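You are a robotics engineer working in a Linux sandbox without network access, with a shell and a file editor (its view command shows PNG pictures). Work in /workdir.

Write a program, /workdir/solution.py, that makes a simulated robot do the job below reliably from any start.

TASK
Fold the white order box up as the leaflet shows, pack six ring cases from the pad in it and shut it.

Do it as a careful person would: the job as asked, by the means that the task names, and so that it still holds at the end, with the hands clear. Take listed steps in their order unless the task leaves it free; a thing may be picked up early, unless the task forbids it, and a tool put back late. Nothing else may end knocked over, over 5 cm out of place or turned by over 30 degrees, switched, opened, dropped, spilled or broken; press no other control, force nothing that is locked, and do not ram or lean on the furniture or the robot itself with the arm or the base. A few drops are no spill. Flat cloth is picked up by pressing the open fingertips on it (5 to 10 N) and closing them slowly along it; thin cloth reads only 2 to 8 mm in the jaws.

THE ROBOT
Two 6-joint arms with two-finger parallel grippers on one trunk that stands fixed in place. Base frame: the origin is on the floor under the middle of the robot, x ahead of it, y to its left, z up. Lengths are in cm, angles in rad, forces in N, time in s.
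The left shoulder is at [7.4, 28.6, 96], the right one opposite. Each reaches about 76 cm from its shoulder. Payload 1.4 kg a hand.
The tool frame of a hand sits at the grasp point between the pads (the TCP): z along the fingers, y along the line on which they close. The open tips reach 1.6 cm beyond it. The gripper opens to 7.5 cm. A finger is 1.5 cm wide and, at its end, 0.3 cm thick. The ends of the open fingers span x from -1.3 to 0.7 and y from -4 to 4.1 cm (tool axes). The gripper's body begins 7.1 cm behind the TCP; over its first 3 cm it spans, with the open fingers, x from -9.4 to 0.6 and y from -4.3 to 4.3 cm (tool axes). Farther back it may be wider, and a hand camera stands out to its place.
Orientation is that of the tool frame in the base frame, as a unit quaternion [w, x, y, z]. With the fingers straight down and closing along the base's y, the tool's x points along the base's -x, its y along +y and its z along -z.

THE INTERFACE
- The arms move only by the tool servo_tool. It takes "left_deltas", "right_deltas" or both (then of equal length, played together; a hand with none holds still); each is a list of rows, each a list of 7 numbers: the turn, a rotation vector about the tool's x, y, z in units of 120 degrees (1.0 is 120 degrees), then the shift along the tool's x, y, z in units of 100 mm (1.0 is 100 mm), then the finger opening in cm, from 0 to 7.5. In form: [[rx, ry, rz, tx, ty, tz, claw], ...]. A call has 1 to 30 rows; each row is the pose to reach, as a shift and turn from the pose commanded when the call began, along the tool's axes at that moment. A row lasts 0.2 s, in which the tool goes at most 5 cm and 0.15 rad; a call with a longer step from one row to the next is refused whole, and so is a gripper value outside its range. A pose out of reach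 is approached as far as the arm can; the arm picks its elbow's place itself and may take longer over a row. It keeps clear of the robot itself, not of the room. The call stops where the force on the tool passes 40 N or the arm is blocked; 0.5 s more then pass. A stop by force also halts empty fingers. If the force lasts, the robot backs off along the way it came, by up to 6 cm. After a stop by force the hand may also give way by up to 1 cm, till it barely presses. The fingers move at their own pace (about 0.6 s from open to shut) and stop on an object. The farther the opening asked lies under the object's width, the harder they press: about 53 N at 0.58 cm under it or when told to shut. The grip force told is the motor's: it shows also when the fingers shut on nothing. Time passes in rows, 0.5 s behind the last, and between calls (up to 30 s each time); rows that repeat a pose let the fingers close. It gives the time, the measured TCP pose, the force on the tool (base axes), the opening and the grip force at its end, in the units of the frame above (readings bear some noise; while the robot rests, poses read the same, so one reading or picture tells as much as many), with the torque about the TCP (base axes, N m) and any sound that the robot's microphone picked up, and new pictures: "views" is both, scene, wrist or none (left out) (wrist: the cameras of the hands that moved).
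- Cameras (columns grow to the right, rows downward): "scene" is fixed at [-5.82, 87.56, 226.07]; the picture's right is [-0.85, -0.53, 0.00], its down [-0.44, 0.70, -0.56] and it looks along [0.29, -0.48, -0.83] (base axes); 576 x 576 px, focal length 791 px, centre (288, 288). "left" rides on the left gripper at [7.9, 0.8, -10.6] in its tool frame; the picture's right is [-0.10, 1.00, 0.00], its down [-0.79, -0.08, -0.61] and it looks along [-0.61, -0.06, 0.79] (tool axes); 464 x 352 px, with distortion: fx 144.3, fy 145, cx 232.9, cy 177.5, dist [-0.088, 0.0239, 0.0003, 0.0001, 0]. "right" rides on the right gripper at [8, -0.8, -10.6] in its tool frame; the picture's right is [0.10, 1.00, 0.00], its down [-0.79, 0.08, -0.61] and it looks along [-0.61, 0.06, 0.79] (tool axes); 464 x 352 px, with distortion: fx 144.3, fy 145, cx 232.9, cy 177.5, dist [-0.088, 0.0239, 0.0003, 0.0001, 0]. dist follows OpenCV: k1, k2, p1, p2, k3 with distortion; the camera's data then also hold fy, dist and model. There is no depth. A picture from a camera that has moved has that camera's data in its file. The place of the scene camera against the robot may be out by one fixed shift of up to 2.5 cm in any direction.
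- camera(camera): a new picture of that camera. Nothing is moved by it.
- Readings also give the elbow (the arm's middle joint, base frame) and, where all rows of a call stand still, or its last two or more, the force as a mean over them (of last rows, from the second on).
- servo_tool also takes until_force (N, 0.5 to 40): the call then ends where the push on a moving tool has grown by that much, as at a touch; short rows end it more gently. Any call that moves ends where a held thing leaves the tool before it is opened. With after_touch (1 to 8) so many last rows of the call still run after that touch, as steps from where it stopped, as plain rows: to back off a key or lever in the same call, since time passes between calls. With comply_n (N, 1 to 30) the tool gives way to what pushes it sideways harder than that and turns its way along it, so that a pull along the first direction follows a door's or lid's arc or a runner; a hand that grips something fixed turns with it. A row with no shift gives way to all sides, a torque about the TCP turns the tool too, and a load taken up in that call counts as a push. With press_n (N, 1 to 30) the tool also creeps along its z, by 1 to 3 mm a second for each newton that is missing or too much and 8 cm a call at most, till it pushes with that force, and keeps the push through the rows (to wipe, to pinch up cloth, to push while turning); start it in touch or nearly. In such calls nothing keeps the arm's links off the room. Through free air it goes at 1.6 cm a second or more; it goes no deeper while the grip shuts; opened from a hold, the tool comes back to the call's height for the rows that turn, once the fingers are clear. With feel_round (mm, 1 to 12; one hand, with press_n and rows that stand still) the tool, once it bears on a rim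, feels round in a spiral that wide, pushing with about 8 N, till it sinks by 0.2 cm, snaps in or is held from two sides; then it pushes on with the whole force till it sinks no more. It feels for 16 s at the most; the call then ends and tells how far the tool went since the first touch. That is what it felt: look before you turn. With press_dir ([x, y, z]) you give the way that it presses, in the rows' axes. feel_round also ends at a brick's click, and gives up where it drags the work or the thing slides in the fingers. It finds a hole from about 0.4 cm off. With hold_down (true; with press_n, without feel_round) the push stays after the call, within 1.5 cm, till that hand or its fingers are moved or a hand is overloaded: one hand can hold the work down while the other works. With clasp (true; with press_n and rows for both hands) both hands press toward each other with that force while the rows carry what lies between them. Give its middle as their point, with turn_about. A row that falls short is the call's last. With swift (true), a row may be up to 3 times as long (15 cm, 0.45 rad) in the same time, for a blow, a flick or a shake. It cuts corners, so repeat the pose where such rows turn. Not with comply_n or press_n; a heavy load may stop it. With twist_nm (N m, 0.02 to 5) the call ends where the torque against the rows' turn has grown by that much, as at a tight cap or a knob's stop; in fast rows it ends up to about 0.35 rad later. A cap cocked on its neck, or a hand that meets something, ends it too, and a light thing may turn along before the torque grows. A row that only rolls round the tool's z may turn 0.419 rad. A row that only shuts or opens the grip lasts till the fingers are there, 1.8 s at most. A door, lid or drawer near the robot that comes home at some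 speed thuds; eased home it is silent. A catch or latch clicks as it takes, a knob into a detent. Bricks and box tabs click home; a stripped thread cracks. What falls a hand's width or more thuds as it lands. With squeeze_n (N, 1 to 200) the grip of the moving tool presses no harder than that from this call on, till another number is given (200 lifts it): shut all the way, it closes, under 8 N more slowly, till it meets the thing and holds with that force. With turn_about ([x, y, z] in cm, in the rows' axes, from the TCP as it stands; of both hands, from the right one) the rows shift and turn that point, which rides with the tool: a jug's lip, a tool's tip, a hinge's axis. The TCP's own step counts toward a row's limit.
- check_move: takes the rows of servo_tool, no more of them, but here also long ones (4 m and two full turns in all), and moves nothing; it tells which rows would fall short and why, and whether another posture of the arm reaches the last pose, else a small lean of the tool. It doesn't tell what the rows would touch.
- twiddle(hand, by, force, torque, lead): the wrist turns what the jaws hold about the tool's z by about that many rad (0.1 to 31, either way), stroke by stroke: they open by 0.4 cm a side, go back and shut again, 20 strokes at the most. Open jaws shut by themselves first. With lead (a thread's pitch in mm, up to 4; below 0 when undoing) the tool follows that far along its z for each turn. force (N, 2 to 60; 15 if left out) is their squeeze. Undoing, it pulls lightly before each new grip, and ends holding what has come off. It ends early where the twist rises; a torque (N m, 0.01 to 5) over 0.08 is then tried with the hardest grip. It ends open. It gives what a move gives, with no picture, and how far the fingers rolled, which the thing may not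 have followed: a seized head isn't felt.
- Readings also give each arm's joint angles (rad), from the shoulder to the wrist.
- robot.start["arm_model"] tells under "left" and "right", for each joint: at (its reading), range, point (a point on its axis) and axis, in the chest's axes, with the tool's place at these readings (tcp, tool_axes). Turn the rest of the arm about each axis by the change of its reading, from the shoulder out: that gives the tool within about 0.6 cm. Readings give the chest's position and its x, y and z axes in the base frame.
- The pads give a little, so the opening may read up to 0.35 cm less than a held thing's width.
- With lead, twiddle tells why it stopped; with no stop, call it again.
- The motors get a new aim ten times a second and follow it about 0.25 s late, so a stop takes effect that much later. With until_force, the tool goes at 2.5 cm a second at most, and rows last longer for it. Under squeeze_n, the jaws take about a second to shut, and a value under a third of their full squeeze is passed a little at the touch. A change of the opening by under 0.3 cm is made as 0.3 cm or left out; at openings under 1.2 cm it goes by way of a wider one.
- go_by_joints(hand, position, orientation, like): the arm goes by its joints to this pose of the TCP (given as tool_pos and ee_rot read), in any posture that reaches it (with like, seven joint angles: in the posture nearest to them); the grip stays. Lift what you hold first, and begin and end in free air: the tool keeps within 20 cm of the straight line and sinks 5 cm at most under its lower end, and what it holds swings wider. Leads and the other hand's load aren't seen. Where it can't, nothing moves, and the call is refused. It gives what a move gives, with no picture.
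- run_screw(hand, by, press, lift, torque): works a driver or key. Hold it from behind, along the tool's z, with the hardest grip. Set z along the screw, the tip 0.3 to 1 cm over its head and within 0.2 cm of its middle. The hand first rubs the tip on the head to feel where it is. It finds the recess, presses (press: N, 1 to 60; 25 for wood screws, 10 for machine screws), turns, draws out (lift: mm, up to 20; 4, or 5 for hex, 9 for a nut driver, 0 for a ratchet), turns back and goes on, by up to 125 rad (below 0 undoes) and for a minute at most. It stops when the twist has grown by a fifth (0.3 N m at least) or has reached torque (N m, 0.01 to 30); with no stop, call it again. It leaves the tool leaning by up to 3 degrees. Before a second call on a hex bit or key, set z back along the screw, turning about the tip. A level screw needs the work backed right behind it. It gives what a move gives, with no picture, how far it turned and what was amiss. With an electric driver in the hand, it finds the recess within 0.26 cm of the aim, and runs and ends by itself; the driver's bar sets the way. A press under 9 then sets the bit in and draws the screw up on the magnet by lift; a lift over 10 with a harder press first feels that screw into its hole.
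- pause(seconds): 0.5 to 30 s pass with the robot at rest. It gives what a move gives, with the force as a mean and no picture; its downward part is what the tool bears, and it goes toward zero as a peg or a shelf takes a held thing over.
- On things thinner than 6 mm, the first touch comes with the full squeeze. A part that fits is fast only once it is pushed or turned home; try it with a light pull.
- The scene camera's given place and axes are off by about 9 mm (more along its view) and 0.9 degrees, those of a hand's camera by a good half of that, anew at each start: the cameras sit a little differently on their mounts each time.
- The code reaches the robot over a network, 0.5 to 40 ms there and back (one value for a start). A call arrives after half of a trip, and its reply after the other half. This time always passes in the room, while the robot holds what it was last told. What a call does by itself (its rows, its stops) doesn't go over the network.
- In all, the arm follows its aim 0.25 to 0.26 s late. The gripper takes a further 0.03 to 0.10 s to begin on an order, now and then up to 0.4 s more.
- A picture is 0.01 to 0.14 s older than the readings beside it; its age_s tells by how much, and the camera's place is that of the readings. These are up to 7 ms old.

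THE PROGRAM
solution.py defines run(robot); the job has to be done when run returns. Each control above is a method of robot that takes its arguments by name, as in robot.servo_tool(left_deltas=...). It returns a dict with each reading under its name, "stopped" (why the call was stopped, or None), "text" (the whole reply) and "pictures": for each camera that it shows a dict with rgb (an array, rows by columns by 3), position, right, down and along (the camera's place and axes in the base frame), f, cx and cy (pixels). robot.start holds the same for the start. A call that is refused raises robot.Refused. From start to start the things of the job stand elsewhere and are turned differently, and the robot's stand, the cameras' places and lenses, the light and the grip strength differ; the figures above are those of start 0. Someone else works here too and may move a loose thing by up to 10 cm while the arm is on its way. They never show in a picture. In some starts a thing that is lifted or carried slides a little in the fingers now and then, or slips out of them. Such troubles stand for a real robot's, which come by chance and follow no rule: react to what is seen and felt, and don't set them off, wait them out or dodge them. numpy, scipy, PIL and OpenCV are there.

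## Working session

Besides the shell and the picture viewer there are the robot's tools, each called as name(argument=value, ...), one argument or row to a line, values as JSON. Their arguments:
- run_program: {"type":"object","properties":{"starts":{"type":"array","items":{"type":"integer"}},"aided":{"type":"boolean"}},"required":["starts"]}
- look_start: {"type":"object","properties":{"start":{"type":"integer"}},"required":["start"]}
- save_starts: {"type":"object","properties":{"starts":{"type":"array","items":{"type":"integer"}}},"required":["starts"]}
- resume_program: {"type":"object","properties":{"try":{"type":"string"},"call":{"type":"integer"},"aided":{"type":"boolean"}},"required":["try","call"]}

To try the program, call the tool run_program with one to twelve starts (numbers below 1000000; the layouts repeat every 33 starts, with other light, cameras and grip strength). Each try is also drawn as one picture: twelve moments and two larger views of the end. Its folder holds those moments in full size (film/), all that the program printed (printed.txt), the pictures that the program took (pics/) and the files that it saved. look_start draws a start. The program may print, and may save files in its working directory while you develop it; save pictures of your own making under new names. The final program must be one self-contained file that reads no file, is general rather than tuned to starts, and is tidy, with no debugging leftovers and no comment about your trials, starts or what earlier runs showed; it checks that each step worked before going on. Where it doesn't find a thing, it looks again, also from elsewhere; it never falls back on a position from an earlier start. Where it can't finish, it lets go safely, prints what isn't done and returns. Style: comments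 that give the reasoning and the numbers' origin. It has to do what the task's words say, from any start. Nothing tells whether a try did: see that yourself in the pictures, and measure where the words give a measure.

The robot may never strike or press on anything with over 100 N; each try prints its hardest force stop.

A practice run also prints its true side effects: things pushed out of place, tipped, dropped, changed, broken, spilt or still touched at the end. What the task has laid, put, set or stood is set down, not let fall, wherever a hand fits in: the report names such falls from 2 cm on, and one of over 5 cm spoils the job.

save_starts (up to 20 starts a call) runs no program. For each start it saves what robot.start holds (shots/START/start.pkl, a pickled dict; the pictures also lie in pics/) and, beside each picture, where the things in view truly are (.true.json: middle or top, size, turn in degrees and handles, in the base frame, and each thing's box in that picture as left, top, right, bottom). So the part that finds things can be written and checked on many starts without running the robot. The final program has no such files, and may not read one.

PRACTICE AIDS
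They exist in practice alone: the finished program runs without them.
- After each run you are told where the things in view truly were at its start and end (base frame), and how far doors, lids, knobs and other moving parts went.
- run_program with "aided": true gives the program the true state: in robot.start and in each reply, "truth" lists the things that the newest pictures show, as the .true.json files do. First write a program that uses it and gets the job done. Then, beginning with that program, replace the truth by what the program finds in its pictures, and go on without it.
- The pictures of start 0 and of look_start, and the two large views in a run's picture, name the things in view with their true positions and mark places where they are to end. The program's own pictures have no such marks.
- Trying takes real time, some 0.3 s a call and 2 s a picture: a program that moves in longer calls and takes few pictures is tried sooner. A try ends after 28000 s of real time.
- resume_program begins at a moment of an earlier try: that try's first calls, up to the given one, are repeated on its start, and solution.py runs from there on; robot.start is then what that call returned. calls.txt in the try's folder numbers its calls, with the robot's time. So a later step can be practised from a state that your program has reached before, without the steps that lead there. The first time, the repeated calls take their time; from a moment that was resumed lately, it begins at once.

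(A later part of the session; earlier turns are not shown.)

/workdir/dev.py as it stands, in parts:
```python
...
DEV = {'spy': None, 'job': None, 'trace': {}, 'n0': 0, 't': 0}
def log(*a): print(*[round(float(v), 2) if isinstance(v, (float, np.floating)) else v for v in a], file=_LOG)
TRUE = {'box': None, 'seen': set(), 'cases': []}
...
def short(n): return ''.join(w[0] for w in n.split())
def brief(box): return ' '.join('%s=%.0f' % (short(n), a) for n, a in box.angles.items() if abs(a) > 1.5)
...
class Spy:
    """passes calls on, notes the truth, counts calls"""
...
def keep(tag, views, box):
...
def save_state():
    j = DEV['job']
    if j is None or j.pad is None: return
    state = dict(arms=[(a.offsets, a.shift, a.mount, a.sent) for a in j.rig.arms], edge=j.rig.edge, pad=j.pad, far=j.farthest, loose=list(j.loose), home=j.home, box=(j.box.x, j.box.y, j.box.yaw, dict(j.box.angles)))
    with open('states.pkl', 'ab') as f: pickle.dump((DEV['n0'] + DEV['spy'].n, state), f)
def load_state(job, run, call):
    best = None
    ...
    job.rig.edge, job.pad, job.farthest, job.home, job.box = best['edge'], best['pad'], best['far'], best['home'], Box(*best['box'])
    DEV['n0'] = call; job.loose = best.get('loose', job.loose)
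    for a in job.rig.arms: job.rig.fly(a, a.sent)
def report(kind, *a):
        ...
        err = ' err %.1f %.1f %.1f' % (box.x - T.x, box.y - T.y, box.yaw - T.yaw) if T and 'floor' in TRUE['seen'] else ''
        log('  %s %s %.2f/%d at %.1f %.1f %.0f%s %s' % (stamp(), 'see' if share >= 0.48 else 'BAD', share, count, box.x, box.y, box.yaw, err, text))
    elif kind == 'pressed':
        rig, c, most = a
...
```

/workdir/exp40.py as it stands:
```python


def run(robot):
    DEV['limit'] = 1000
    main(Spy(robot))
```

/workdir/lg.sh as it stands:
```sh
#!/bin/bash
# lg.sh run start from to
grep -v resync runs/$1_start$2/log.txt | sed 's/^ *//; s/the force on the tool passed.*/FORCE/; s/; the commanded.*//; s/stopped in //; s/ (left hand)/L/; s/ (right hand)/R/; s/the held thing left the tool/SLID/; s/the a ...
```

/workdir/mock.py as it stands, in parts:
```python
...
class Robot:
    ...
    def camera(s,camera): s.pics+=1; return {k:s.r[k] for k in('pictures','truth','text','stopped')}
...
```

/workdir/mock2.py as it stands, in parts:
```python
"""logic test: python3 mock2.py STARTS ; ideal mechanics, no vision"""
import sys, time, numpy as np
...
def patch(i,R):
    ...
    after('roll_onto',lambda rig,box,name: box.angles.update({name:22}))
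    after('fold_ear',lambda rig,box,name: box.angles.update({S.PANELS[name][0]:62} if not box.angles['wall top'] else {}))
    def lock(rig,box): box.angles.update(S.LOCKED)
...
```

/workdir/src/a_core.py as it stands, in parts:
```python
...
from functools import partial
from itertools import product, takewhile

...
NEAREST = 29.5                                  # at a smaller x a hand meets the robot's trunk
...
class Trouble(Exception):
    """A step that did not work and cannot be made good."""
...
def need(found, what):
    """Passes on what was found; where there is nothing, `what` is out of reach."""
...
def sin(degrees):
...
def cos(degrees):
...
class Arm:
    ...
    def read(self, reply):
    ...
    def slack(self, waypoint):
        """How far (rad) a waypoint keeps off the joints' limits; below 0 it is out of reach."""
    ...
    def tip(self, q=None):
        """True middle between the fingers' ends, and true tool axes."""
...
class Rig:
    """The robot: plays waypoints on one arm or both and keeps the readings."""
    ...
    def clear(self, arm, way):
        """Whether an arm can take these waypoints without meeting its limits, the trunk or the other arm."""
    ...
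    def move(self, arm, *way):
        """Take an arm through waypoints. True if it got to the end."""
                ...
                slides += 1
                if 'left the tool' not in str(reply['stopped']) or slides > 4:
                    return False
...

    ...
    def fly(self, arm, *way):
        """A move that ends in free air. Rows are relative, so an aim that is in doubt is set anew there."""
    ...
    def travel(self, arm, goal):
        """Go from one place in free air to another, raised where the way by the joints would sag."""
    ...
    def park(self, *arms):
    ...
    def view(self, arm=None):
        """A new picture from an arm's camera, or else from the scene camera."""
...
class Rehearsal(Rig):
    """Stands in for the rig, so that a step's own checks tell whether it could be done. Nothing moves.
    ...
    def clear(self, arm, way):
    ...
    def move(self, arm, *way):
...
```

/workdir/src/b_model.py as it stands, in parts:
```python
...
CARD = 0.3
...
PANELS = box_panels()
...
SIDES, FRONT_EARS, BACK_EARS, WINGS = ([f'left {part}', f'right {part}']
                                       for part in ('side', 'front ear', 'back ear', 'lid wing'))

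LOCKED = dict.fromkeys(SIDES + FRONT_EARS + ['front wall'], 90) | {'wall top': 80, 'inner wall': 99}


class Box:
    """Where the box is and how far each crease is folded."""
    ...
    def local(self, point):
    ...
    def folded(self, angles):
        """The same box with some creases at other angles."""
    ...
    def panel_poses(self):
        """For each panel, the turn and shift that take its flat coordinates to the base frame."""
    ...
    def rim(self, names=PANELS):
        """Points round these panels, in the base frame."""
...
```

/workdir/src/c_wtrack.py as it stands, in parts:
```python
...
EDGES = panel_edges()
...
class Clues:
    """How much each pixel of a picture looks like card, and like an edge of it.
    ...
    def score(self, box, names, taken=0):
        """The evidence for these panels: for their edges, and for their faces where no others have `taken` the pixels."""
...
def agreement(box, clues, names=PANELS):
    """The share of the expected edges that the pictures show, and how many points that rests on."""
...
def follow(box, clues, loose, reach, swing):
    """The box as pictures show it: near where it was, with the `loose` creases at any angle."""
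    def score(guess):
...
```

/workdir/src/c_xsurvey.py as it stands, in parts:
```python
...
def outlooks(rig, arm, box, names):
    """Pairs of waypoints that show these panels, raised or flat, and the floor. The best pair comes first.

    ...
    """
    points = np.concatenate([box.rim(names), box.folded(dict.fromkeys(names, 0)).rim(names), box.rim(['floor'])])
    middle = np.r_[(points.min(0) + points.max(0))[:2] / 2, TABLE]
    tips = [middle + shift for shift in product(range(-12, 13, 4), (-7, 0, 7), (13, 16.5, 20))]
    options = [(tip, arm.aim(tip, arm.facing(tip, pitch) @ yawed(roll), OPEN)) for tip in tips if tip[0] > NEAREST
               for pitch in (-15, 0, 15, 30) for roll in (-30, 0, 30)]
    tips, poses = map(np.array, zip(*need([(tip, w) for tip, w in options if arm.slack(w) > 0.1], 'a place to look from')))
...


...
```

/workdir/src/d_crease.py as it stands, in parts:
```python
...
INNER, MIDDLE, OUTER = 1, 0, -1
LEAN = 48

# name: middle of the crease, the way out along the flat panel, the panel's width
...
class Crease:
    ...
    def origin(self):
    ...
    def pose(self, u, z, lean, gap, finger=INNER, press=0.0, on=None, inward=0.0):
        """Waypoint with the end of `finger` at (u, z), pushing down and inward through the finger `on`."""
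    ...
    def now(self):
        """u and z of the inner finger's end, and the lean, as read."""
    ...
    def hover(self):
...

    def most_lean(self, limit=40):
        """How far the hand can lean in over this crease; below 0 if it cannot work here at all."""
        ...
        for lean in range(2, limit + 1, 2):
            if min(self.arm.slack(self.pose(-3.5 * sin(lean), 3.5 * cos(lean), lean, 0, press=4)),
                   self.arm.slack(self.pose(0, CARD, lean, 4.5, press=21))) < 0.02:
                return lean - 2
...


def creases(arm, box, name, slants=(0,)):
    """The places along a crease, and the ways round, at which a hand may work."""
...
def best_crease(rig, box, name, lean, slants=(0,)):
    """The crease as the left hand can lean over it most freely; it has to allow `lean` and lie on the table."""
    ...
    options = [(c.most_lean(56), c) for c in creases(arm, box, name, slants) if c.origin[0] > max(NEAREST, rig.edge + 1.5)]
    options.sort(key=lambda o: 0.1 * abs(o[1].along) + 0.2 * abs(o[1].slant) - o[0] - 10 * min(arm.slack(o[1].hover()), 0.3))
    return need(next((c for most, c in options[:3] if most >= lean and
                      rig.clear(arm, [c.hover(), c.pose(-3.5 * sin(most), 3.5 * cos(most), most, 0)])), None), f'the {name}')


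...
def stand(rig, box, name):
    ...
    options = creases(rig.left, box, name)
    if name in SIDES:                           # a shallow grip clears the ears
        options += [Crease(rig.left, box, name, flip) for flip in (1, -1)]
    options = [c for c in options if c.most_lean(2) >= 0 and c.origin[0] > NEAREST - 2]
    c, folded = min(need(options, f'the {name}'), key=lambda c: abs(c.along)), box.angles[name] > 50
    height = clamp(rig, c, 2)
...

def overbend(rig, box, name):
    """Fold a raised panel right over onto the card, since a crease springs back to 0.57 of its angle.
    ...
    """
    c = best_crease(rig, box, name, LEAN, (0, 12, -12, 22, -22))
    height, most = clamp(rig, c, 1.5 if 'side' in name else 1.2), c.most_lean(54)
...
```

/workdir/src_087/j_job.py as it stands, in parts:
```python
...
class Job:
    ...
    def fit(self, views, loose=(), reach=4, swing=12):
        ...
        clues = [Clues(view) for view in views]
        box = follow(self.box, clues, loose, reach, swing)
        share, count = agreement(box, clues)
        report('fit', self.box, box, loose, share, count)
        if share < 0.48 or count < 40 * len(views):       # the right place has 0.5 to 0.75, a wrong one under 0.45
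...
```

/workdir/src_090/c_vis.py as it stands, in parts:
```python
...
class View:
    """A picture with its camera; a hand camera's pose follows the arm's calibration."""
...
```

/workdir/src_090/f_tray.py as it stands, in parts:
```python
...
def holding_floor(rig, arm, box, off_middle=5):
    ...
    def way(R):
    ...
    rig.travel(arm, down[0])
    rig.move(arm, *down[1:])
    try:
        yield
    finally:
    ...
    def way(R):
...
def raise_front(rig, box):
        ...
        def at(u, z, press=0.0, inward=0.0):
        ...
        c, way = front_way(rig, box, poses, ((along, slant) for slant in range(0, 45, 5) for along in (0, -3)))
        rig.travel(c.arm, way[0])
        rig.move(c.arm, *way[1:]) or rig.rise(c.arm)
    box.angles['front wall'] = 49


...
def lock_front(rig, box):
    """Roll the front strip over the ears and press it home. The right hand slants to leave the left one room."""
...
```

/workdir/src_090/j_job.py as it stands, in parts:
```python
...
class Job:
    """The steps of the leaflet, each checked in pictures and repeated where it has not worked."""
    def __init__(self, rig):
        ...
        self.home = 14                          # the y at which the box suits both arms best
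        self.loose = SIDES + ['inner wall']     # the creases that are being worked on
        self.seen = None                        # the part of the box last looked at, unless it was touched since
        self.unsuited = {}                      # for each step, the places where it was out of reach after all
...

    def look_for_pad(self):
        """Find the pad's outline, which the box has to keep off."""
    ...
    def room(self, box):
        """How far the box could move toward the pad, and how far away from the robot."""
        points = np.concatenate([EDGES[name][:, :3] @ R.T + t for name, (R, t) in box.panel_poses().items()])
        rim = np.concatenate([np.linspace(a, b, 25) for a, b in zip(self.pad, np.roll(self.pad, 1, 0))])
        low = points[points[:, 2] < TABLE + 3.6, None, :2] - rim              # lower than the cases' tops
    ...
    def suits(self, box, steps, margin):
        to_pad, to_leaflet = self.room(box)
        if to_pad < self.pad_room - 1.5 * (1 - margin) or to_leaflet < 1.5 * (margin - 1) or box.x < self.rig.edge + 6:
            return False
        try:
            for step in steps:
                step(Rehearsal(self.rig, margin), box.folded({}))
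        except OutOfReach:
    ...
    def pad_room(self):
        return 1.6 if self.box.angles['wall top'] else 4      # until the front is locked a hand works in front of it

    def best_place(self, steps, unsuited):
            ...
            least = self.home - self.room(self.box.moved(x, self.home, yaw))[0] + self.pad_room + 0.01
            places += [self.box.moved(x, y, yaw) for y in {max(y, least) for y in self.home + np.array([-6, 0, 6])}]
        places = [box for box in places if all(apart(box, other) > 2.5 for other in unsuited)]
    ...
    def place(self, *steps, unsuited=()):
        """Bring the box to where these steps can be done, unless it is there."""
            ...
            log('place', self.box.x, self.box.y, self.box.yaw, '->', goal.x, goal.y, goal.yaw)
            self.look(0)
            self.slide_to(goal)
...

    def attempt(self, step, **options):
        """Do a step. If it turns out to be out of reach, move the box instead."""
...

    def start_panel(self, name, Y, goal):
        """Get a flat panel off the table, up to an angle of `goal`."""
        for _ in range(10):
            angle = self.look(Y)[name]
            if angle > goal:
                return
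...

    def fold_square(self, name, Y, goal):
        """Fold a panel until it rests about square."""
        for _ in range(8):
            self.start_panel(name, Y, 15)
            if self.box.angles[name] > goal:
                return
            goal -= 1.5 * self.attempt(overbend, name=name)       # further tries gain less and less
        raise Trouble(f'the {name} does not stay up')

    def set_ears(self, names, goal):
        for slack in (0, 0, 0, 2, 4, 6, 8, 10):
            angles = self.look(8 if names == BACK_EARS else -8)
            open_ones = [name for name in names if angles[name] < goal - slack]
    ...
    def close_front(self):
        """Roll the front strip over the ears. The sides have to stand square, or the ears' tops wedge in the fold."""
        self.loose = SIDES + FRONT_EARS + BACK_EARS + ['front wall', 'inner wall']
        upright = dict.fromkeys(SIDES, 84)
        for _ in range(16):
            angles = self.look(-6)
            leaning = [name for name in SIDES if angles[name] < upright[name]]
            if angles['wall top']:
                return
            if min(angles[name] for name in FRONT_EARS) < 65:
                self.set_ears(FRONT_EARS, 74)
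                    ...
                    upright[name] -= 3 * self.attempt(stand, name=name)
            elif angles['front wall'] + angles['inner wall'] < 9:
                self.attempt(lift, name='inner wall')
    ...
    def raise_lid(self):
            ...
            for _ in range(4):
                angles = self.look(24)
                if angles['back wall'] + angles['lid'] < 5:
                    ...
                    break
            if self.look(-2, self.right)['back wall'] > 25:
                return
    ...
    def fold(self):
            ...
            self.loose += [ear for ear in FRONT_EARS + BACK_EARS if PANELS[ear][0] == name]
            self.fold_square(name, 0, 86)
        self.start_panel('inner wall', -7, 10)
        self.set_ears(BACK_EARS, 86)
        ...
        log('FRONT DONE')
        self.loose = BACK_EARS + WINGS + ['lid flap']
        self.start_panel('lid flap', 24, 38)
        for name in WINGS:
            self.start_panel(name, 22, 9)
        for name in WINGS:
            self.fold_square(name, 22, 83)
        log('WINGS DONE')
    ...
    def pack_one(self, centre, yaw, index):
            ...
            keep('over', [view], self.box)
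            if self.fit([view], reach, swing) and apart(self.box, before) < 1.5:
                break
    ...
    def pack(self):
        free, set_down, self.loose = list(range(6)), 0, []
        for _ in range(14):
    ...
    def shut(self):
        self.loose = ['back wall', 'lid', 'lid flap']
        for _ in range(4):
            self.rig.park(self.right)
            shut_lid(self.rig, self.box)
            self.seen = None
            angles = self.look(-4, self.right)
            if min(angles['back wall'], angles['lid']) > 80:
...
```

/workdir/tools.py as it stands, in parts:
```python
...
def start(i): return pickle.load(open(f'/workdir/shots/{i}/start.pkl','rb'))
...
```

```bash
cd /workdir; export OMP_NUM_THREADS=1 OPENBLAS_NUM_THREADS=1; python3 - <<'E'
import re
p='src/j_job.py'; s=open(p).read()
def rep(a,b,n=1):
    global s
    assert s.count(a)>=1,a
    s=s.replace(a,b)
a=s.index("        self.loose = SIDES + ['inner wall']"); b=s.index("    def look_for_pad")
s=s[:a]+'''        self.loose = SIDES + STRIP[1:]          # the creases that are being worked on
        self.seen = False                       # whether the box was looked at since it was last touched
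        self.locked = False                     # whether the front wall is home
        self.unsuited = {}                      # for each step, the places where it was out of reach after all

    # ---- looking

    def fit(self, views, reach=4, swing=12):
        """Update the box from some views. False if they don't show it clearly."""
        clues = [Clues(view, self.farthest) for view in views]
        boxes = [follow(self.box, clues, self.loose, reach, swing)]
        if 'front wall' in self.loose and self.rig.clicks:
            boxes += [follow(self.box.folded(LOCKED), clues, BACK_EARS, reach, swing)]
        box = max(boxes, key=lambda box: sum(clue.score(box, PANELS) for clue in clues))
        share, count = agreement(box, clues)
        report('fit', self.box, box, self.loose, share, count)
        if share < 0.49 or count < 40 * len(views):       # the right place has 0.5 to 0.75, a wrong one less
            return False
        self.box = box
        return True

    def look(self, arm=None):
        """Find the box and the angles of its loose creases. If it is not about where it was, look from elsewhere."""
        if self.seen:
            return self.box.angles
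        if not arm:
            arm = self.left
            self.rig.park(self.right)
        for pair in islice(outlooks(self.rig, arm, self.box, self.loose), 5):
            views = []
            for waypoint in pair:
                self.rig.travel(arm, waypoint)
                views += [self.rig.view(arm)]
            keep('look', views, self.box)
            if self.fit(views) or self.fit(views, 13, 30):
                self.seen = True
                return self.box.angles
        raise Trouble('the box is not to be seen')

'''+s[b:]
rep("""        points = np.concatenate([EDGES[name][:, :3] @ R.T + t for name, (R, t) in box.panel_poses().items()])
""","""        points = box.rim()
""")
rep("""        if to_pad < self.pad_room - 1.5 * (1 - margin) or to_leaflet < 1.5 * (margin - 1) or box.x < self.rig.edge + 6:
            return False
""","""        if to_pad < self.pad_room - 1.5 * (1 - margin) or to_leaflet < 1.5 * (margin - 1) or box.x < self.rig.edge + 6:
            return False
        if min(box.y - self.home, to_pad - self.pad_room) > 4:        # other things stand at the table's left end
            return False
""")
rep("return 1.6 if self.box.angles['wall top'] else 4 ","return 1.6 if self.locked else 4")
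rep("self.home + np.array([-6, 0, 6])","(self.home - 6, self.home)")
rep("self.look(0)","self.look()")
rep("self.seen = None","self.seen = False")
rep("def start_panel(self, name, Y, goal)","def start_panel(self, name, goal)")
rep("""            angle = self.look(Y)[name]
""","""            angle = self.look()[name]
""")
rep("def fold_square(self, name, Y, goal)","def fold_square(self, name, goal)")
rep("self.start_panel(name, Y, 15)","self.start_panel(name, 15)")
rep("self.look(8 if names == BACK_EARS else -8)","self.look()")
rep("BACK_EARS + ['front wall', 'inner wall']","BACK_EARS + STRIP")
rep("""            angles = self.look(-6)
""","""            angles = self.look()
""")
rep("""            if angles['wall top']:
                return
""","""            if angles['front wall'] > 75:       # unless it is locked, it springs back to about 50
                self.box, self.locked = self.box.folded(LOCKED), True
                return
""")
rep("angles['front wall'] + angles['inner wall'] < 9","sum(angles[name] for name in STRIP) < 9")
rep("self.look(24)","self.look()")
rep("self.look(-2, self.right)","self.look(self.right)")
rep("self.look(-4, self.right)","self.look(self.right)")
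rep("self.fold_square(name, 0, 86)","self.fold_square(name, 86)")
rep("self.start_panel('inner wall', -7, 10)","self.start_panel('inner wall', 10)")
rep("""        self.loose = BACK_EARS + WINGS + ['lid flap']
        self.start_panel('lid flap', 24, 38)
""","""        self.loose, self.seen, self.home = BACK_EARS + WINGS + ['lid flap'], False, 11
        self.place(partial(lift, name='lid flap'))
        self.start_panel('lid flap', 38)
""")
rep("self.start_panel(name, 22, 9)","self.start_panel(name, 9)")
rep("self.fold_square(name, 22, 83)","self.fold_square(name, 83)")
open(p,'w').write(s)
p='src/b_model.py'; s=open(p).read()
rep("""
LOCKED = dict""","""STRIP = ['front wall', 'wall top', 'inner wall']
LOCKED = dict""")
open(p,'w').write(s)
p='src/a_core.py'; s=open(p).read()
rep("import product, takewhile","import islice, product, takewhile")
open(p,'w').write(s)
p='src/c_xsurvey.py'; s=open(p).read()
rep("""    tips = [middle + shift for shift in product(range(-12, 13, 4), (-7, 0, 7), (13, 16.5, 20))]
""","""    tips, rim = [middle + shift for shift in product(range(-12, 13, 4), (-7, 0, 7), (13, 15.5, 18))], box.rim()
    tips = [tip for tip in tips if tip[0] > NEAREST and (np.linalg.norm((rim - tip)[rim[:, 2] > tip[2] - 2.5, :2], axis=1) > 12).all()]
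""")
rep("for tip in tips if tip[0] > NEAREST\n","for tip in tips\n")
open(p,'w').write(s)
E
grep -n "def raise_lid" -A 22 src/j_job.py
```

```text
194:    def raise_lid(self):
195-        def all_at_the_lid(rig, box):
196-            for step in (start_lid, raise_back, packing_plan, shut_lid):
197-                step(rig, box)
198-
199-        for goal in (84, 90, 93):
200-            self.loose = BACK_EARS + ['back wall', 'lid', 'lid flap']
201-            self.set_ears(BACK_EARS, goal)      # the back wall would jam on them
202-            self.place(all_at_the_lid)
203-            for _ in range(4):
204-                angles = self.look()
205-                if angles['back wall'] + angles['lid'] < 5:
206-                    self.attempt(start_lid)
207-                elif self.attempt(raise_back):
208-                    break
209-            if self.look(self.right)['back wall'] > 25:
210-                return
211-        raise Trouble('the back wall does not stay up')
212-
213-    def fold(self):
214-        self.place(*[partial(overbend, name=name) for name in SIDES], partial(lift, name='inner wall'))
215-        for name in sorted(SIDES, key=lambda name: -self.box.angles[name]):
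216-            self.loose += [ear for ear in FRONT_EARS + BACK_EARS if PANELS[ear][0] == name]
```

```bash
cd /workdir; export OMP_NUM_THREADS=1 OPENBLAS_NUM_THREADS=1; python3 - <<'E'
import re
p='src/j_job.py'; s=open(p).read()
def rep(a,b,n=1):
    global s
    assert s.count(a)>=1,a
    s=s.replace(a,b)
rep("def fit(self, views, reach=4, swing=12):","def fit(self, views, loose, reach, swing):")
rep("follow(self.box, clues, self.loose, reach, swing)","follow(self.box, clues, loose, reach, swing)")
rep("if 'front wall' in self.loose and","if 'front wall' in loose and")
rep("report('fit', self.box, box, self.loose,","report('fit', self.box, box, loose,")
rep("if self.fit(views) or self.fit(views, 13, 30):","if self.fit(views, self.loose, 4, 12) or self.fit(views, self.loose, 13, 30):")
rep("self.fit([view], reach, swing)","self.fit([view], [], reach, swing)")
rep("free, set_down, self.loose = list(range(6)), 0, []","free, set_down, self.loose = list(range(6)), 0, COVER")
rep("""        self.loose = ['back wall', 'lid', 'lid flap']
        for _ in range(4):
            self.rig.park(self.right)
""","""        for _ in range(4):
            self.rig.park(self.right)
""")
a=s.index("        for goal in (84, 90, 93):"); b=s.index("    def fold(self)")
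s=s[:a]+'''        for goal in (84, 90, 93):
            self.set_ears(BACK_EARS, goal)      # the back wall would jam on them
            self.place(all_at_the_lid)
            for _ in range(4):
                angles = self.look()
                if angles['back wall'] + angles['lid'] < 5:
                    if self.attempt(start_lid):
                        self.loose = BACK_EARS + COVER
                elif self.attempt(raise_back):
                    break
            if self.look(self.right)['back wall'] > 25:
                return
        raise Trouble('the back wall does not stay up')

'''+s[b:]
open(p,'w').write(s)
p='src/b_model.py'; s=open(p).read()
rep("STRIP = ['front wall', 'wall top', 'inner wall']","STRIP, COVER = ['front wall', 'wall top', 'inner wall'], ['back wall', 'lid', 'lid flap']")
open(p,'w').write(s)
p='src/c_xsurvey.py'; s=open(p).read()
rep("np.concatenate([box.rim(names), box.folded(dict.fromkeys(names, 0)).rim(names), box.rim(['floor'])])","np.concatenate([shape.rim([*names, 'floor']) for shape in (box, box.folded(dict.fromkeys(names, 0)))])")
open(p,'w').write(s)
p='mock2.py'; s=open(p).read()
rep("if not box.angles['wall top'] else","if box.angles['front wall']<75 else")
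open(p,'w').write(s)
p='dev.py'; s=open(p).read()
rep("share >= 0.48","share >= 0.49")
rep("home=j.home,","home=j.home, locked=j.locked,")
rep("job.loose = best.get('loose', job.loose)","job.loose = best.get('loose', job.loose); job.locked = best.get('locked', False)")
open(p,'w').write(s)
E
./mk.sh exp40.py; python3 mock2.py 0 6 11 17
```

```text
Not done: folding, packing, shutting, because the box cannot be moved.
0 e 35 cpu 2 t 14 checks 7 cannot 0 43 14 32
Not done: folding, packing, shutting, because the box could not be put in a place to work at.
6 e 20 cpu 75 t 190 checks 65 cannot 0 41 28 24|41 28 24|41 28 24|41 28 24|41 28 24|41 28 24|41 28 24|41 28 24|41 28 24|41 28 24
Not done: folding, packing, shutting, because the box could not be put in a place to work at.
11 e 30 cpu 152 t 581 checks 124 cannot 2 41 16 24|41 16 24|41 11 0|41 11 -16|50 11 32|50 11 32|50 11 32|50 11 32|50 11 32|50 11 32|50 11 32|50 11 32|50 11 32|50 11 32
Not done: folding, packing, shutting, because the box cannot be moved.
17 e 30 cpu 7 t 16 checks 11 cannot 0 41 14 32
```

```bash
cd /workdir; head -12 tmp/mock/6.txt | cut -c1-150; echo; tail -22 tmp/mock/11.txt | cut -c1-150; cat tmp/mock/0.txt | cut -c1-150
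```

```text
pad [[30.700000762939453, -11.899999618530273], [55.29999923706055, -16.0], [57.900001525878906, -0.6000000238418579], [33.29999923706055, 3.5]]
DONE finding the things
place 43.8 23.0 -12.0 -> 41.0 27.5 24
#14/10s carry
#14/10s lift left side
#14/10s lift right side
place 43.8 23.0 -12.0 -> 41.0 27.5 24
#29/28s carry
place 41.0 27.5 24.0 -> 41.0 27.5 24
#43/50s carry
place 41.0 27.5 24.0 -> 41.0 27.5 24
#57/68s carry

#241/402s overbend left lid wing
  cannot overbend the left lid wing is out of reach
place 41.0 11.0 -16.0 -> 50.0 11 32
#248/408s carry
place 50.0 11.0 32.0 -> 50.0 11 32
#260/430s carry
place 50.0 11.0 32.0 -> 50.0 11 32
#272/447s carry
place 50.0 11.0 32.0 -> 50.0 11 32
#284/464s carry
place 50.0 11.0 32.0 -> 50.0 11 32
#296/480s carry
place 50.0 11.0 32.0 -> 50.0 11 32
#308/497s carry
place 50.0 11.0 32.0 -> 50.0 11 32
#320/514s carry
place 50.0 11.0 32.0 -> 50.0 11 32
#332/531s carry
place 50.0 11.0 32.0 -> 50.0 11 32
#344/548s carry
place 50.0 11.0 32.0 -> 50.0 11 32
#356/564s carry
pad [[41.900001525878906, -28.299999237060547], [51.79999923706055, -40.400001525878906], [71.0999984741211, -24.5], [61.20000076293945, -12.399999618
DONE finding the things
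place 51.7 14.9 22.0 -> 43.0 14 32
#14/11s carry
#14/11s lift left side
#14/11s lift right side
#14/11s carry
```

```bash
cd /workdir; export OMP_NUM_THREADS=1 OPENBLAS_NUM_THREADS=1; python3 - <<'E'
p='src/d_crease.py'; s=open(p).read()
def rep(a,b,n=1):
    global s
    assert s.count(a)>=1,a
    s=s.replace(a,b)
rep("""    def most_lean(self, limit=40):""","""    def leaning(self, lean):
        \"\"\"The fingers shut on the raised panel, leaning it in.\"\"\"
        return self.pose(-3.5 * sin(lean), 3.5 * cos(lean), lean, 0, press=4)

    def most_lean(self, limit=40):""")
rep("""            if min(self.arm.slack(self.pose(-3.5 * sin(lean), 3.5 * cos(lean), lean, 0, press=4)),
                   self.arm.slack(self.pose(0, CARD, lean, 4.5, press=21))) < 0.02:""","""            if min(map(self.arm.slack, (self.leaning(lean), self.pose(0, CARD, lean, 4.5, press=21)))) < 0.02:""")
rep("""    return need(next((c for most, c in options[:3] if most >= lean and
                      rig.clear(arm, [c.hover(), c.pose(-3.5 * sin(most), 3.5 * cos(most), most, 0)])), None), f'the {name}')""",
"""    fit = (c for most, c in options[:6] if most >= lean and rig.clear(arm, [c.hover(), c.leaning(max(most, 2))]))
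    return need(next(fit, None), f'the {name}')""")
open(p,'w').write(s)
E
./mk.sh exp40.py; (python3 mock2.py 0 6 11 17 > tmp/m1.txt &  python3 mock2.py 8 19 23 13 > tmp/m2.txt; wait); cat tmp/m1.txt tmp/m2.txt
```

```text
Not done: folding, packing, shutting, because every place for the box is out of reach.
0 e 35 cpu 33 t 450 checks 96 cannot 4 43 14 32|43 14 32|43 14 0|43 11 -16|43 11 0
6 e 20 cpu 22 t 683 checks 137 cannot 2 41 26 0|41 26 0|42 27 8|41 13 0|41 12 -8
11 e 30 cpu 14 t 620 checks 121 cannot 1 41 14 8|41 14 8|41 11 -8|41 4 0
17 e 30 cpu 18 t 670 checks 137 cannot 1 41 14 8|41 14 8|41 14 8|41 14 8|41 11 -8|41 4 0
8 e 20 cpu 16 t 636 checks 127 cannot 1 41 14 0|41 14 0|40 11 -8|41 4 0
19 e 20 cpu 21 t 693 checks 148 cannot 3 41 21 0|41 21 0|44 21 0|41 11 0|41 8 -8|40 11 0
23 e 25 cpu 15 t 621 checks 122 cannot 1 41 14 0|41 14 0|41 11 -8|41 4 0
13 e 30 cpu 15 t 623 checks 121 cannot 1 41 14 8|41 14 8|41 11 -8|41 4 0
```

```bash
cd /workdir; export OMP_NUM_THREADS=1 OPENBLAS_NUM_THREADS=1; python3 - <<'E'
p='src/d_crease.py'; s=open(p).read()
def rep(a,b,n=1):
    global s
    assert s.count(a)>=1,a
    s=s.replace(a,b)
rep("LEAN = 48\n","")
rep("def overbend(rig, box, name):","def overbend(rig, box, name, least_lean=34):")
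rep("best_crease(rig, box, name, LEAN,","best_crease(rig, box, name, least_lean,")
open(p,'w').write(s)
p='src/j_job.py'; s=open(p).read()
rep("""    def attempt(self, step""","""    def place_for_sides(self, names, *steps):
        \"\"\"The less the hand can lean over a side wall, the more it drags the box instead of folding the wall.\"\"\"
        try:
            self.place(*[partial(overbend, name=name, least_lean=48) for name in names], *steps)
        except OutOfReach:
            self.place(*[partial(overbend, name=name) for name in names], *steps)

    def attempt(self, step""")
rep("""                return
            goal -= 1.5""","""                return
            if name in SIDES:
                self.place_for_sides([name])
            goal -= 1.5""")
rep("self.place(*[partial(overbend, name=name) for name in SIDES], partial(lift, name='inner wall'))","self.place_for_sides(SIDES, partial(lift, name='inner wall'))")
open(p,'w').write(s)
E
grep -n "def place(self" -A 14 src/j_job.py
./mk.sh exp40.py; (python3 mock2.py 0 10 27 29 > tmp/m1.txt &  python3 mock2.py 14 15 32 19 > tmp/m2.txt; wait); cat tmp/m1.txt tmp/m2.txt; grep -h cannot tmp/mock/{0,10,27,29,14,15,32,19}.txt | sort | uniq -c
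```

```text
117:    def place(self, *steps, unsuited=()):
118-        """Bring the box to where these steps can be done, unless it is there."""
119-        for _ in range(10):
120-            self.rig.park(self.right, self.left)
121-            if all(apart(self.box, other) > 1.2 for other in unsuited) and self.suits(self.box, steps, 0):
122-                return
123-            goal = self.best_place(steps, unsuited)
124-            log('place', self.box.x, self.box.y, self.box.yaw, '->', goal.x, goal.y, goal.yaw)
125-            self.look()
126-            self.slide_to(goal)
127-            self.seen = False
128-            self.look()
129-        raise Trouble('the box could not be put in a place to work at')
130-
131-    def place_for_sides(self, names, *steps):
0 e 35 cpu 20 t 745 checks 155 cannot 5 43 14 32|43 14 32|43 14 0|43 11 -16|43 11 0|43 11 -16|43 11 0|43 4 0
10 e 35 cpu 24 t 732 checks 149 cannot 4 43 24 -32|43 24 -32|43 23 8|43 11 0|43 11 -16|43 11 0|43 10 -8
27 e 35 cpu 23 t 715 checks 145 cannot 4 43 21 -32|43 21 -32|43 20 8|43 11 0|43 11 -16|43 11 0|43 9 -8
29 e 35 cpu 24 t 730 checks 330 cannot 3 44 28 16|44 28 16|43 27 0|43 17 0|44 15 -8|40 15 -8
Not done: folding, packing, shutting, because a place to look from is out of reach.
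14 e 30 cpu 21 t 599 checks 198 cannot 3 41 30 8|41 30 8|40 30 0|41 20 0|41 18 -8|36 17 0
Not done: folding, packing, shutting, because the box could not be put in a place to work at.
15 e 30 cpu 21 t 210 checks 65 cannot 0 41 25 -8|41 25 -8|41 25 -8|41 25 -8|41 25 -8|41 25 -8|41 25 -8|41 25 -8|41 25 -8|41 25 -8
32 e 25 cpu 23 t 696 checks 179 cannot 2 41 28 0|41 28 0|41 27 8|41 15 0|40 17 -8|38 15 0
19 e 20 cpu 20 t 668 checks 143 cannot 2 41 21 0|41 21 0|44 21 0|41 11 0|41 8 -8
      4   cannot fold_ears the left front ear is out of reach
      3   cannot fold_ears the right front ear is out of reach
      2   cannot lock_front the front wall is out of reach
      3   cannot overbend the left lid wing is out of reach
      1   cannot overbend the right lid wing is out of reach
      7   cannot roll_onto the left lid wing is out of reach
      3   cannot roll_onto the right lid wing is out of reach
```

```bash
cd /workdir; export OMP_NUM_THREADS=1 OPENBLAS_NUM_THREADS=1; sed -i 's/product(range(-12, 13, 4), (-7, 0, 7), (13, 15.5, 18))/product(range(-12, 13, 4), range(-21, 8, 7), (13, 15.5, 18))/' src/c_xsurvey.py; ./mk.sh exp40.py; cat > t73.py <<'E'
from mock import S, Robot
import os
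R=Robot(15); rig=S.Rig(R); rig.edge=28.5; rig.park(*rig.arms)
box=S.Box(41,25,-8)
for m in (0,0.3,1):
  r=S.Rehearsal(rig,m)
  for name in S.SIDES:
    arm=r.left
    o=[(c.most_lean(56),c) for c in S.creases(arm,box,name,(0,12,-12,22,-22)) if c.origin[0]>max(S.NEAREST,r.edge+1.5)]
    o.sort(key=lambda o: 0.1*abs(o[1].along)+0.2*abs(o[1].slant)-o[0]-10*min(arm.slack(o[1].hover()),0.3))
    print(m,name,[(most,c.along,c.slant,c.flip,r.clear(arm,[c.hover()]),r.clear(arm,[c.hover(),c.leaning(most)])) for most,c in o[:7]])
E
python3 t73.py
```

```text
0 left side [(46, 0, 0, 1, True, True), (46, 0, 0, -1, True, True), (46, -5, 0, 1, True, True), (46, 5, 0, -1, True, True), (46, 5, 0, 1, True, True), (46, -5, 0, -1, True, True), (48, 5, -12, 1, True, True)]
0 right side [(56, 0, 0, 1, True, True), (56, 0, 0, -1, True, True), (56, -5, 0, 1, True, True), (56, 5, 0, -1, True, True), (56, 5, 0, 1, True, True), (56, -5, 0, -1, True, True), (56, 0, 12, 1, True, True)]
0.3 left side [(46, 0, 0, 1, True, True), (46, 0, 0, -1, True, True), (46, -5, 0, -1, True, True), (48, -5, -12, -1, True, True), (50, -5, -22, -1, True, True), (46, 0, 12, 1, True, True), (46, 0, 12, -1, True, True)]
0.3 right side [(56, 0, 0, 1, True, True), (56, 0, 0, -1, True, True), (56, -5, 0, 1, True, True), (56, 5, 0, -1, True, True), (56, 5, 0, 1, True, True), (56, -5, 0, -1, True, True), (56, 0, 12, 1, True, True)]
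1 left side [(44, -5, 0, 1, True, True), (44, -5, 0, -1, True, True), (46, -5, -12, -1, True, True), (48, -5, -22, -1, True, True), (44, -5, 12, 1, True, True), (42, -5, -12, 1, True, True), (44, -5, 22, 1, True, True)]
1 right side [(56, 0, 0, 1, True, True), (56, 0, 0, -1, True, True), (56, 5, 0, 1, True, True), (56, -5, 0, -1, True, True), (56, 5, 0, -1, True, True), (56, -5, 0, 1, True, True), (56, 0, 12, 1, True, True)]
```

```bash
cd /workdir; export OMP_NUM_THREADS=1 OPENBLAS_NUM_THREADS=1; python3 - <<'E'
p='src/d_crease.py'; s=open(p).read()
def rep(a,b,n=1):
    global s
    assert s.count(a)>=1,a
    s=s.replace(a,b)
rep("""    options.sort(key=lambda o: 0.1 * abs(o[1].along) + 0.2 * abs(o[1].slant) - o[0] - 10 * min(arm.slack(o[1].hover()), 0.3))
    fit = (c for most, c in options[:6] if most >= lean and rig.clear(arm, [c.hover(), c.leaning(max(most, 2))]))
    return need(next(fit, None), f'the {name}')""",
"""    options = sorted((option for option in options if option[0] >= lean),
                     key=lambda o: 0.1 * abs(o[1].along) + 0.2 * abs(o[1].slant) - o[0] - 10 * min(arm.slack(o[1].hover()), 0.3))
    return need(next((c for most, c in options[:6] if rig.clear(arm, [c.hover(), c.leaning(most)])), None), f'the {name}')""")
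open(p,'w').write(s)
E
cat > exp42.py <<'E'


def peek(rig, tag):
    for a in rig.arms:
        v = View(rig.robot.camera(camera=a.name)['pictures'][a.name], a)
        cv2.imwrite('%s_%s.png' % (tag, a.name), cv2.resize(v.rgb[..., ::-1], None, fx=2, fy=2, interpolation=cv2.INTER_CUBIC))


def run(robot):
    job = Job(Rig(Spy(robot))); rig = job.rig
    t = robot.start['t']
    run, call = {462: ('090_start41', 290), 379: ('090_start52', 260), 498: ('090_start39', 307)}[round(t)]
    load_state(job, run, call)
    rig.view()
    DEV['trace'] = {'lock_front': 1, 'press_tabs': 2}
    log(brief(job.box), '|', brief(TRUE['box']), TRUE['seen'])
    lock_front(rig, job.box)
    log(brief(TRUE['box']))
E
./mk.sh exp40.py; (python3 mock2.py 14 > tmp/m1.txt &  python3 mock2.py 15 > tmp/m2.txt; wait); cat tmp/m1.txt tmp/m2.txt; ./mk.sh exp42.py; sed -n '288,293p' runs/090_start41/calls.txt | cut -c1-120;  sed -n '258,263p' runs/090_start52/calls.txt | cut -c1-120
```

```text
14 e 30 cpu 25 t 726 checks 218 cannot 3 41 30 8|41 30 8|40 30 0|41 20 0|41 18 -8|36 17 0
15 e 30 cpu 26 t 686 checks 134 cannot 2 41 25 -8|41 25 -8|41 26 8|41 15 0|40 13 -8
288 460.9 s check_move
289 462.1 s servo_tool
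290 462.1 s camera
291 464.0 s check_move
292 465.7 s servo_tool
293 468.4 s servo_tool
258 378.1 s check_move
259 379.4 s servo_tool
260 379.4 s camera
261 381.1 s check_move
262 382.4 s servo_tool
263 385.1 s servo_tool
```

resume_program(
  try="090_start41",
  call=290,
  aided=true,
)

```text
start 41: the program ran to its end; ended at 528 s after 62 calls; force stops 5, the hardest at 46 N; side effects: none; picture: runs/091_start41/film.png
truly, at the start (base frame, cm): white order box middle [38.3, 5.5, 75.1], turned -14.0 degrees; ring case middle [41.7, -37.8, 76.9], turned 42.0 degrees; white order box inside top [38.3, 5.6, 75.3], turned -14.0 degrees; ring case middle [37.2, -19.6, 76.9], turned 43.0 degrees; ring case middle [42.5, -26.2, 76.9], turned 40.0 degrees; ring case middle [47.9, -32.8, 76.9], turned 35.0 degrees; ring case middle [31.0, -24.6, 76.9], turned 36.0 degrees; ring case middle [36.3, -31.2, 76.9], turned 44.0 degrees; white order box left front ear middle [23.4, -1.9, 75.1], turned to -0.0 degrees (shut 90.0, open 0.0); white order box front wall middle [35.7, -4.9, 75.1], turned to -0.0 degrees (shut 90.0, open 0.0); pink mould half middle [32.5, -50.0, 75.8], turned -84.0 degrees; white order box wall top middle [35.0, -7.6, 75.1], turned to 0.0 degrees (shut 90.0, open 0.0); white order box left side middle [26.0, 8.5, 75.1], turned to 0.0 degrees (shut 90.0, open 0.0); white order box inner wall middle [34.4, -10.2, 75.1], turned to 0.0 degrees (shut 90.0, open 0.0); pad middle [39.4, -28.7, 75.3], turned 39.0 degrees; yellow mould half middle [45.5, -50.0, 75.8], turned -95.0 degrees
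truly, at the end (base frame, cm): white order box middle [42.6, 12.1, 75.1], turned 4.0 degrees; ring case middle [41.7, -37.8, 76.9], turned 42.0 degrees; white order box inside top [42.6, 12.3, 75.3], turned 4.0 degrees; ring case middle [37.2, -19.6, 76.9], turned 43.0 degrees; ring case middle [42.5, -26.2, 76.9], turned 40.0 degrees; ring case middle [47.9, -32.8, 76.9], turned 35.0 degrees; ring case middle [31.0, -24.6, 76.9], turned 36.0 degrees; ring case middle [36.3, -31.2, 76.9], turned 44.0 degrees; white order box right back ear middle [49.4, 20.6, 77.7], turned to 86.4 degrees (shut 90.0, open 0.0); white order box right side middle [52.8, 12.9, 77.6], turned to 88.8 degrees (shut 90.0, open 0.0); white order box left front ear middle [35.9, 3.7, 77.7], turned to 89.6 degrees (shut 90.0, open 0.0); white order box wall top middle [43.2, 4.3, 80.1], turned to 78.3 degrees (shut 90.0, open 0.0); white order box inner wall middle [43.2, 4.7, 77.8], turned to 100.7 degrees (shut 90.0, open 0.0); white order box front wall middle [43.2, 4.0, 77.6], turned to 89.5 degrees (shut 90.0, open 0.0); white order box right front ear middle [50.4, 4.8, 77.7], turned to 89.6 degrees (shut 90.0, open 0.0); white order box back wall middle [41.8, 22.7, 75.2], turned to 0.0 degrees (shut 90.0, open 0.0)
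truly, parts that move: white order box left front ear turns from 90 (shut) to 0 (open) degrees: -0 at the start, -4.1 to 160.1 on the way, 89.6 at the end; white order box front wall turns from 90 (shut) to 0 (open) degrees: -0 at the start, -1.1 to 90.7 on the way, 89.5 at the end; white order box wall top turns from 90 (shut) to 0 (open) degrees: 0 at the start, -0.1 to 80.1 on the way, 78.3 at the end; white order box left side turns from 90 (shut) to 0 (open) degrees: 0 at the start, 0 to 138.5 on the way, 88.8 at the end; white order box inner wall turns from 90 (shut) to 0 (open) degrees: 0 at the start, 0 to 127.2 on the way, 100.7 at the end; white order box left lid wing turns from 90 (shut) to 0 (open) degrees: 0 at the start, 0 to 0.3 on the way, 0.3 at the end; white order box lid flap turns from 90 (shut) to 0 (open) degrees: 0 at the start, 0 to 0.3 on the way, 0.3 at the end; white order box lid turns from 90 (shut) to 0 (open) degrees: -0 at the start, -0.7 to 0.2 on the way, -0.1 at the end
```

```bash
cd /workdir; ./lg.sh 091 41 1 90 140
```

```text
fw=47 iw=20 ls=81 lfe=89 lbe=95 rs=87 rfe=90 rbe=87 | fw=46 iw=19 ls=81 lfe=89 lbe=95 rs=86 rfe=90 {'right front ear', 'floor', 'left side',
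#295/465s lock_front
r [ -6.7 -18.    5. ] w 5.0 g 0 f 1  mv [-0.2 -0.2] -1
r [ -7.  -15.5   5.5] w 5.0 g 0 f 2  mv [-0.2 -0.2] -1
r [ -6.9 -14.1   6.2] w 5.0 g 0 f 2 fw=58 mv [-0.2 -0.2] -1
r [ -7.  -12.4   6.8] w 5.0 g 0 f 1 fw=70 mv [-0.2 -0.2] -1
r [ -7.1 -10.5   7.6] w 5.0 g 0 f 2 fw=81 wt=3 mv [-0.2 -0.2] -1
r [-7.  -8.5  7.9] w 5.0 g 0 f 2 fw=90 wt=4 iw=23 mv [-0.2 -0.2] -1
r [-7.  -7.9  7.3] w 6.0 g 0 f 3 fw=90 wt=8 iw=32 mv [-0.2 -0.2] -1
r [-7.1 -7.4  6.9] w 6.0 g 0 f 4 fw=90 wt=10 iw=37 mv [-0.2 -0.2] -1
r [-7.1 -7.1  6.5] w 5.6 g 0 f 5 fw=91 wt=14 iw=44 lfe=92 mv [-0.2 -0.2] -1
r [-7.2 -6.7  6. ] w 5.0 g 1 f 5 fw=91 wt=15 iw=58 lfe=92 mv [-0.2 -0.2] -1
r [-7.1 -6.9  4.9] w 4.8 g 1 f 4 fw=89 wt=14 iw=84 mv [-0.2 -0.2] -1
r [-7.2 -6.9  4. ] w 4.0 g 1 f 4 fw=89 wt=12 iw=108 mv [-0.2 -0.2] -1
r [-7.2 -6.6  3.7] w 3.5 g 1 f 6 fw=90 wt=12 iw=114 mv [-0.2 -0.2] -1
STOP row 1R: SLID
STOP row 2R: SLID
STOP row 2R: SLID
STOP row 2R: SLID
r [-7.3 -6.9  1.6] w 3.1 g 3 f 7 fw=90 wt=20 iw=127 ls=86 mv [-0.2 -0.2] -1
r [-7.4 -6.9  1.6] w 3.1 g 2 f 5 fw=90 wt=20 iw=127 ls=86 mv [-0.2 -0.2] -1
r [-7.4 -6.9  1.6] w 3.1 g 2 f 6 fw=90 wt=20 iw=127 ls=86 mv [-0.2 -0.2] -1
STOP row 1R: SLID
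r [-7.6 -6.9  0.8] w 2.7 g 4 f 5 fw=90 wt=30 iw=126 ls=87 mv [-0.2 -0.2] -1
STOP row 1R: SLID
r [-7.9 -7.1  0.5] w 2.2 g 3 f 7 fw=90 wt=38 iw=124 ls=87 mv [-0.2 -0.2] -1
STOP row 1R: SLID
r [-7.8 -7.6  0.5] w 1.8 g 2 f 6 fw=90 wt=44 iw=122 ls=87 mv [-0.2 -0.2] 0
r [-7.8 -7.6  0.5] w 1.8 g 2 f 6 fw=90 wt=44 iw=122 ls=87 mv [-0.2 -0.2] 0
r [-7.7 -7.4  0.7] w 1.9 g 3 f 3 fw=90 wt=44 iw=122 ls=87 mv [-0.2 -0.2] 0
r [-7.6 -7.9  0.7] w 1.0 g 16 f 2 fw=91 wt=55 iw=123 ls=88 mv [-0.2 -0.2] 0
STOP row 1R: SLID
r [-7.5 -7.9  0.9] w 1.2 g 7 f 4 fw=90 wt=57 iw=120 ls=88 mv [-0.2 -0.2] 0
#341/516s press_tabs
l [ 2.9 -8.2  6.8] w 0.0 g 42 f 1 fw=90 wt=58 iw=120 ls=88 mv [-0.2 -0.5] 0
l [ 3.  -8.1  5.5] w 0.0 g 42 f 6 fw=90 wt=59 iw=120 ls=88 mv [-0.2 -0.5] 0
l [ 3.  -8.1  5. ] w 0.0 g 42 f 17 fw=90 wt=60 iw=119 ls=88 mv [-0.2 -0.5] 0
l [ 3.  -8.   4.7] w 0.0 g 42 f 24 fw=90 wt=72 iw=108 ls=88 mv [-0.2 -0.5] 0
SOUND #349/524s heard: click, click
l [ 2.9 -7.9  4.5] w 0.0 g 43 f 26 fw=90 wt=80 iw=100 ls=89 mv [-0.2 -0.5] 0
fw=90 wt=78 iw=101 ls=89 lfe=90 lbe=95 rs=89 rfe=90 rbe=86
```

```bash
cd /workdir; python3 - <<'E'
p='src/f_tray.py'; s=open(p).read()
def rep(a,b,n=1):
    global s
    assert s.count(a)>=1,a
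    s=s.replace(a,b)
rep("""        rig.travel(c.arm, way[0])
        rig.move(c.arm, *way[1:])
    try:""","""        rig.travel(c.arm, way[0])
        rig.move(c.arm, *np.repeat(way[1:], 3, 0))      # in a hurry the jaws would shut before the soft arm is down
    report('rolled', rig, c)
    try:""")
open(p,'w').write(s)
p='src/a_core.py'; s=open(p).read()
rep("or slides > 4:","or slides > 15:")
open(p,'w').write(s)
p='dev.py'; s=open(p).read()
rep("""    elif kind == 'pressed':""","""    elif kind == 'rolled':
        rig, c = a
        if T and not isinstance(rig, Rehearsal): log('    rolled', c.along, c.slant, np.round(c.now(), 1), 'w %.1f' % c.arm.width, ' '.join('%s=%.0f' % (short(n), T.angles[n]) for n in SIDES + STRIP), 'mv', c.box.local(T.at(0, 0))[:2].round(1), 'left', c.box.local(rig.left.tip()[0]).round(1))
    elif kind == 'pressed':""")
open(p,'w').write(s)
p='src/f_tray.py'; s=open(p).read()
rep("""    rig.move(arm, *down[1:])
    rig.fly(arm, *down[-3::-2], down[0], aside)""","""    rig.move(arm, *down[1:])
    report('rolled', rig, c)
    rig.fly(arm, *down[-3::-2], down[0], aside)""")
open(p,'w').write(s)
E
sed -i "s/    DEV\['trace'\] = .*/    DEV['trace'] = {}/" exp42.py; ./mk.sh exp42.py
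```

```text
(no output)
```

resume_program(
  try="090_start41",
  call=290,
  aided=true,
)

```text
start 41: the program ran to its end; ended at 505 s after 26 calls; force stops 0; side effects: none; picture: runs/092_start41/film.png
truly, at the start (base frame, cm): white order box middle [38.3, 5.5, 75.1], turned -14.0 degrees; ring case middle [41.7, -37.8, 76.9], turned 42.0 degrees; white order box inside top [38.3, 5.6, 75.3], turned -14.0 degrees; ring case middle [37.2, -19.6, 76.9], turned 43.0 degrees; ring case middle [42.5, -26.2, 76.9], turned 40.0 degrees; ring case middle [47.9, -32.8, 76.9], turned 35.0 degrees; ring case middle [31.0, -24.6, 76.9], turned 36.0 degrees; ring case middle [36.3, -31.2, 76.9], turned 44.0 degrees; white order box left front ear middle [23.4, -1.9, 75.1], turned to -0.0 degrees (shut 90.0, open 0.0); white order box front wall middle [35.7, -4.9, 75.1], turned to -0.0 degrees (shut 90.0, open 0.0); pink mould half middle [32.5, -50.0, 75.8], turned -84.0 degrees; white order box wall top middle [35.0, -7.6, 75.1], turned to 0.0 degrees (shut 90.0, open 0.0); white order box left side middle [26.0, 8.5, 75.1], turned to 0.0 degrees (shut 90.0, open 0.0); white order box inner wall middle [34.4, -10.2, 75.1], turned to 0.0 degrees (shut 90.0, open 0.0); pad middle [39.4, -28.7, 75.3], turned 39.0 degrees; yellow mould half middle [45.5, -50.0, 75.8], turned -95.0 degrees
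truly, at the end (base frame, cm): white order box middle [42.6, 12.4, 75.1], turned 4.0 degrees; ring case middle [41.7, -37.8, 76.9], turned 42.0 degrees; white order box inside top [42.6, 12.6, 75.3], turned 4.0 degrees; ring case middle [37.2, -19.6, 76.9], turned 43.0 degrees; ring case middle [42.5, -26.2, 76.9], turned 40.0 degrees; ring case middle [47.9, -32.8, 76.9], turned 35.0 degrees; ring case middle [31.0, -24.6, 76.9], turned 36.0 degrees; ring case middle [36.3, -31.2, 76.9], turned 44.0 degrees; white order box right back ear middle [49.5, 20.9, 77.7], turned to 86.5 degrees (shut 90.0, open 0.0); white order box right side middle [52.8, 13.1, 77.6], turned to 88.9 degrees (shut 90.0, open 0.0); white order box left front ear middle [35.8, 4.2, 77.7], turned to 89.6 degrees (shut 90.0, open 0.0); white order box wall top middle [43.1, 4.6, 80.1], turned to 79.4 degrees (shut 90.0, open 0.0); white order box right front ear middle [50.3, 5.1, 77.7], turned to 89.6 degrees (shut 90.0, open 0.0); white order box inner wall middle [43.0, 5.0, 77.8], turned to 99.6 degrees (shut 90.0, open 0.0); white order box front wall middle [43.1, 4.3, 77.6], turned to 89.5 degrees (shut 90.0, open 0.0); white order box back wall middle [41.9, 23.1, 75.1], turned to -0.0 degrees (shut 90.0, open 0.0)
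truly, parts that move: white order box left front ear turns from 90 (shut) to 0 (open) degrees: -0 at the start, -0 to 91.8 on the way, 89.6 at the end; white order box front wall turns from 90 (shut) to 0 (open) degrees: -0 at the start, -0 to 90.7 on the way, 89.5 at the end; white order box wall top turns from 90 (shut) to 0 (open) degrees: 0 at the start, 0 to 81 on the way, 79.4 at the end; white order box left side turns from 90 (shut) to 0 (open) degrees: 0 at the start, 0 to 88.9 on the way, 88.9 at the end; white order box inner wall turns from 90 (shut) to 0 (open) degrees: 0 at the start, 0 to 122.4 on the way, 99.6 at the end; white order box right front ear turns from 90 (shut) to 0 (open) degrees: 89.6 at the start, 89.6 to 90 on the way, 89.6 at the end; white order box right side turns from 90 (shut) to 0 (open) degrees: 85.8 at the start, 85.8 to 88.9 on the way, 88.9 at the end; white order box left back ear turns from 90 (shut) to 0 (open) degrees: 95.4 at the start, 95.3 to 95.4 on the way, 95.3 at the end
```

```bash
cd /workdir; ./lg.sh 092 41 2 90 140
```

```text
#295/465s lock_front
STOP row 16R: SLID
STOP row 16R: SLID
STOP row 3R: SLID
rolled -7 20 [-0.8  0.7 -0.2] w 1.0 ls=88 rs=86 fw=90 wt=58 iw=120 mv [-0.2 -0.2] left [-1.2  5.1  9.9]
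#309/495s press_tabs
SOUND #313/500s heard: click, click
rolled -7 20 [-0.8  0.8 -0.3] w 0.9 ls=89 rs=89 fw=90 wt=81 iw=99 mv [-0.2 -0.2] left [ 3.1 -7.5  4.5]
fw=90 wt=79 iw=100 ls=89 lfe=90 lbe=95 rs=89 rfe=90 rbe=86
```

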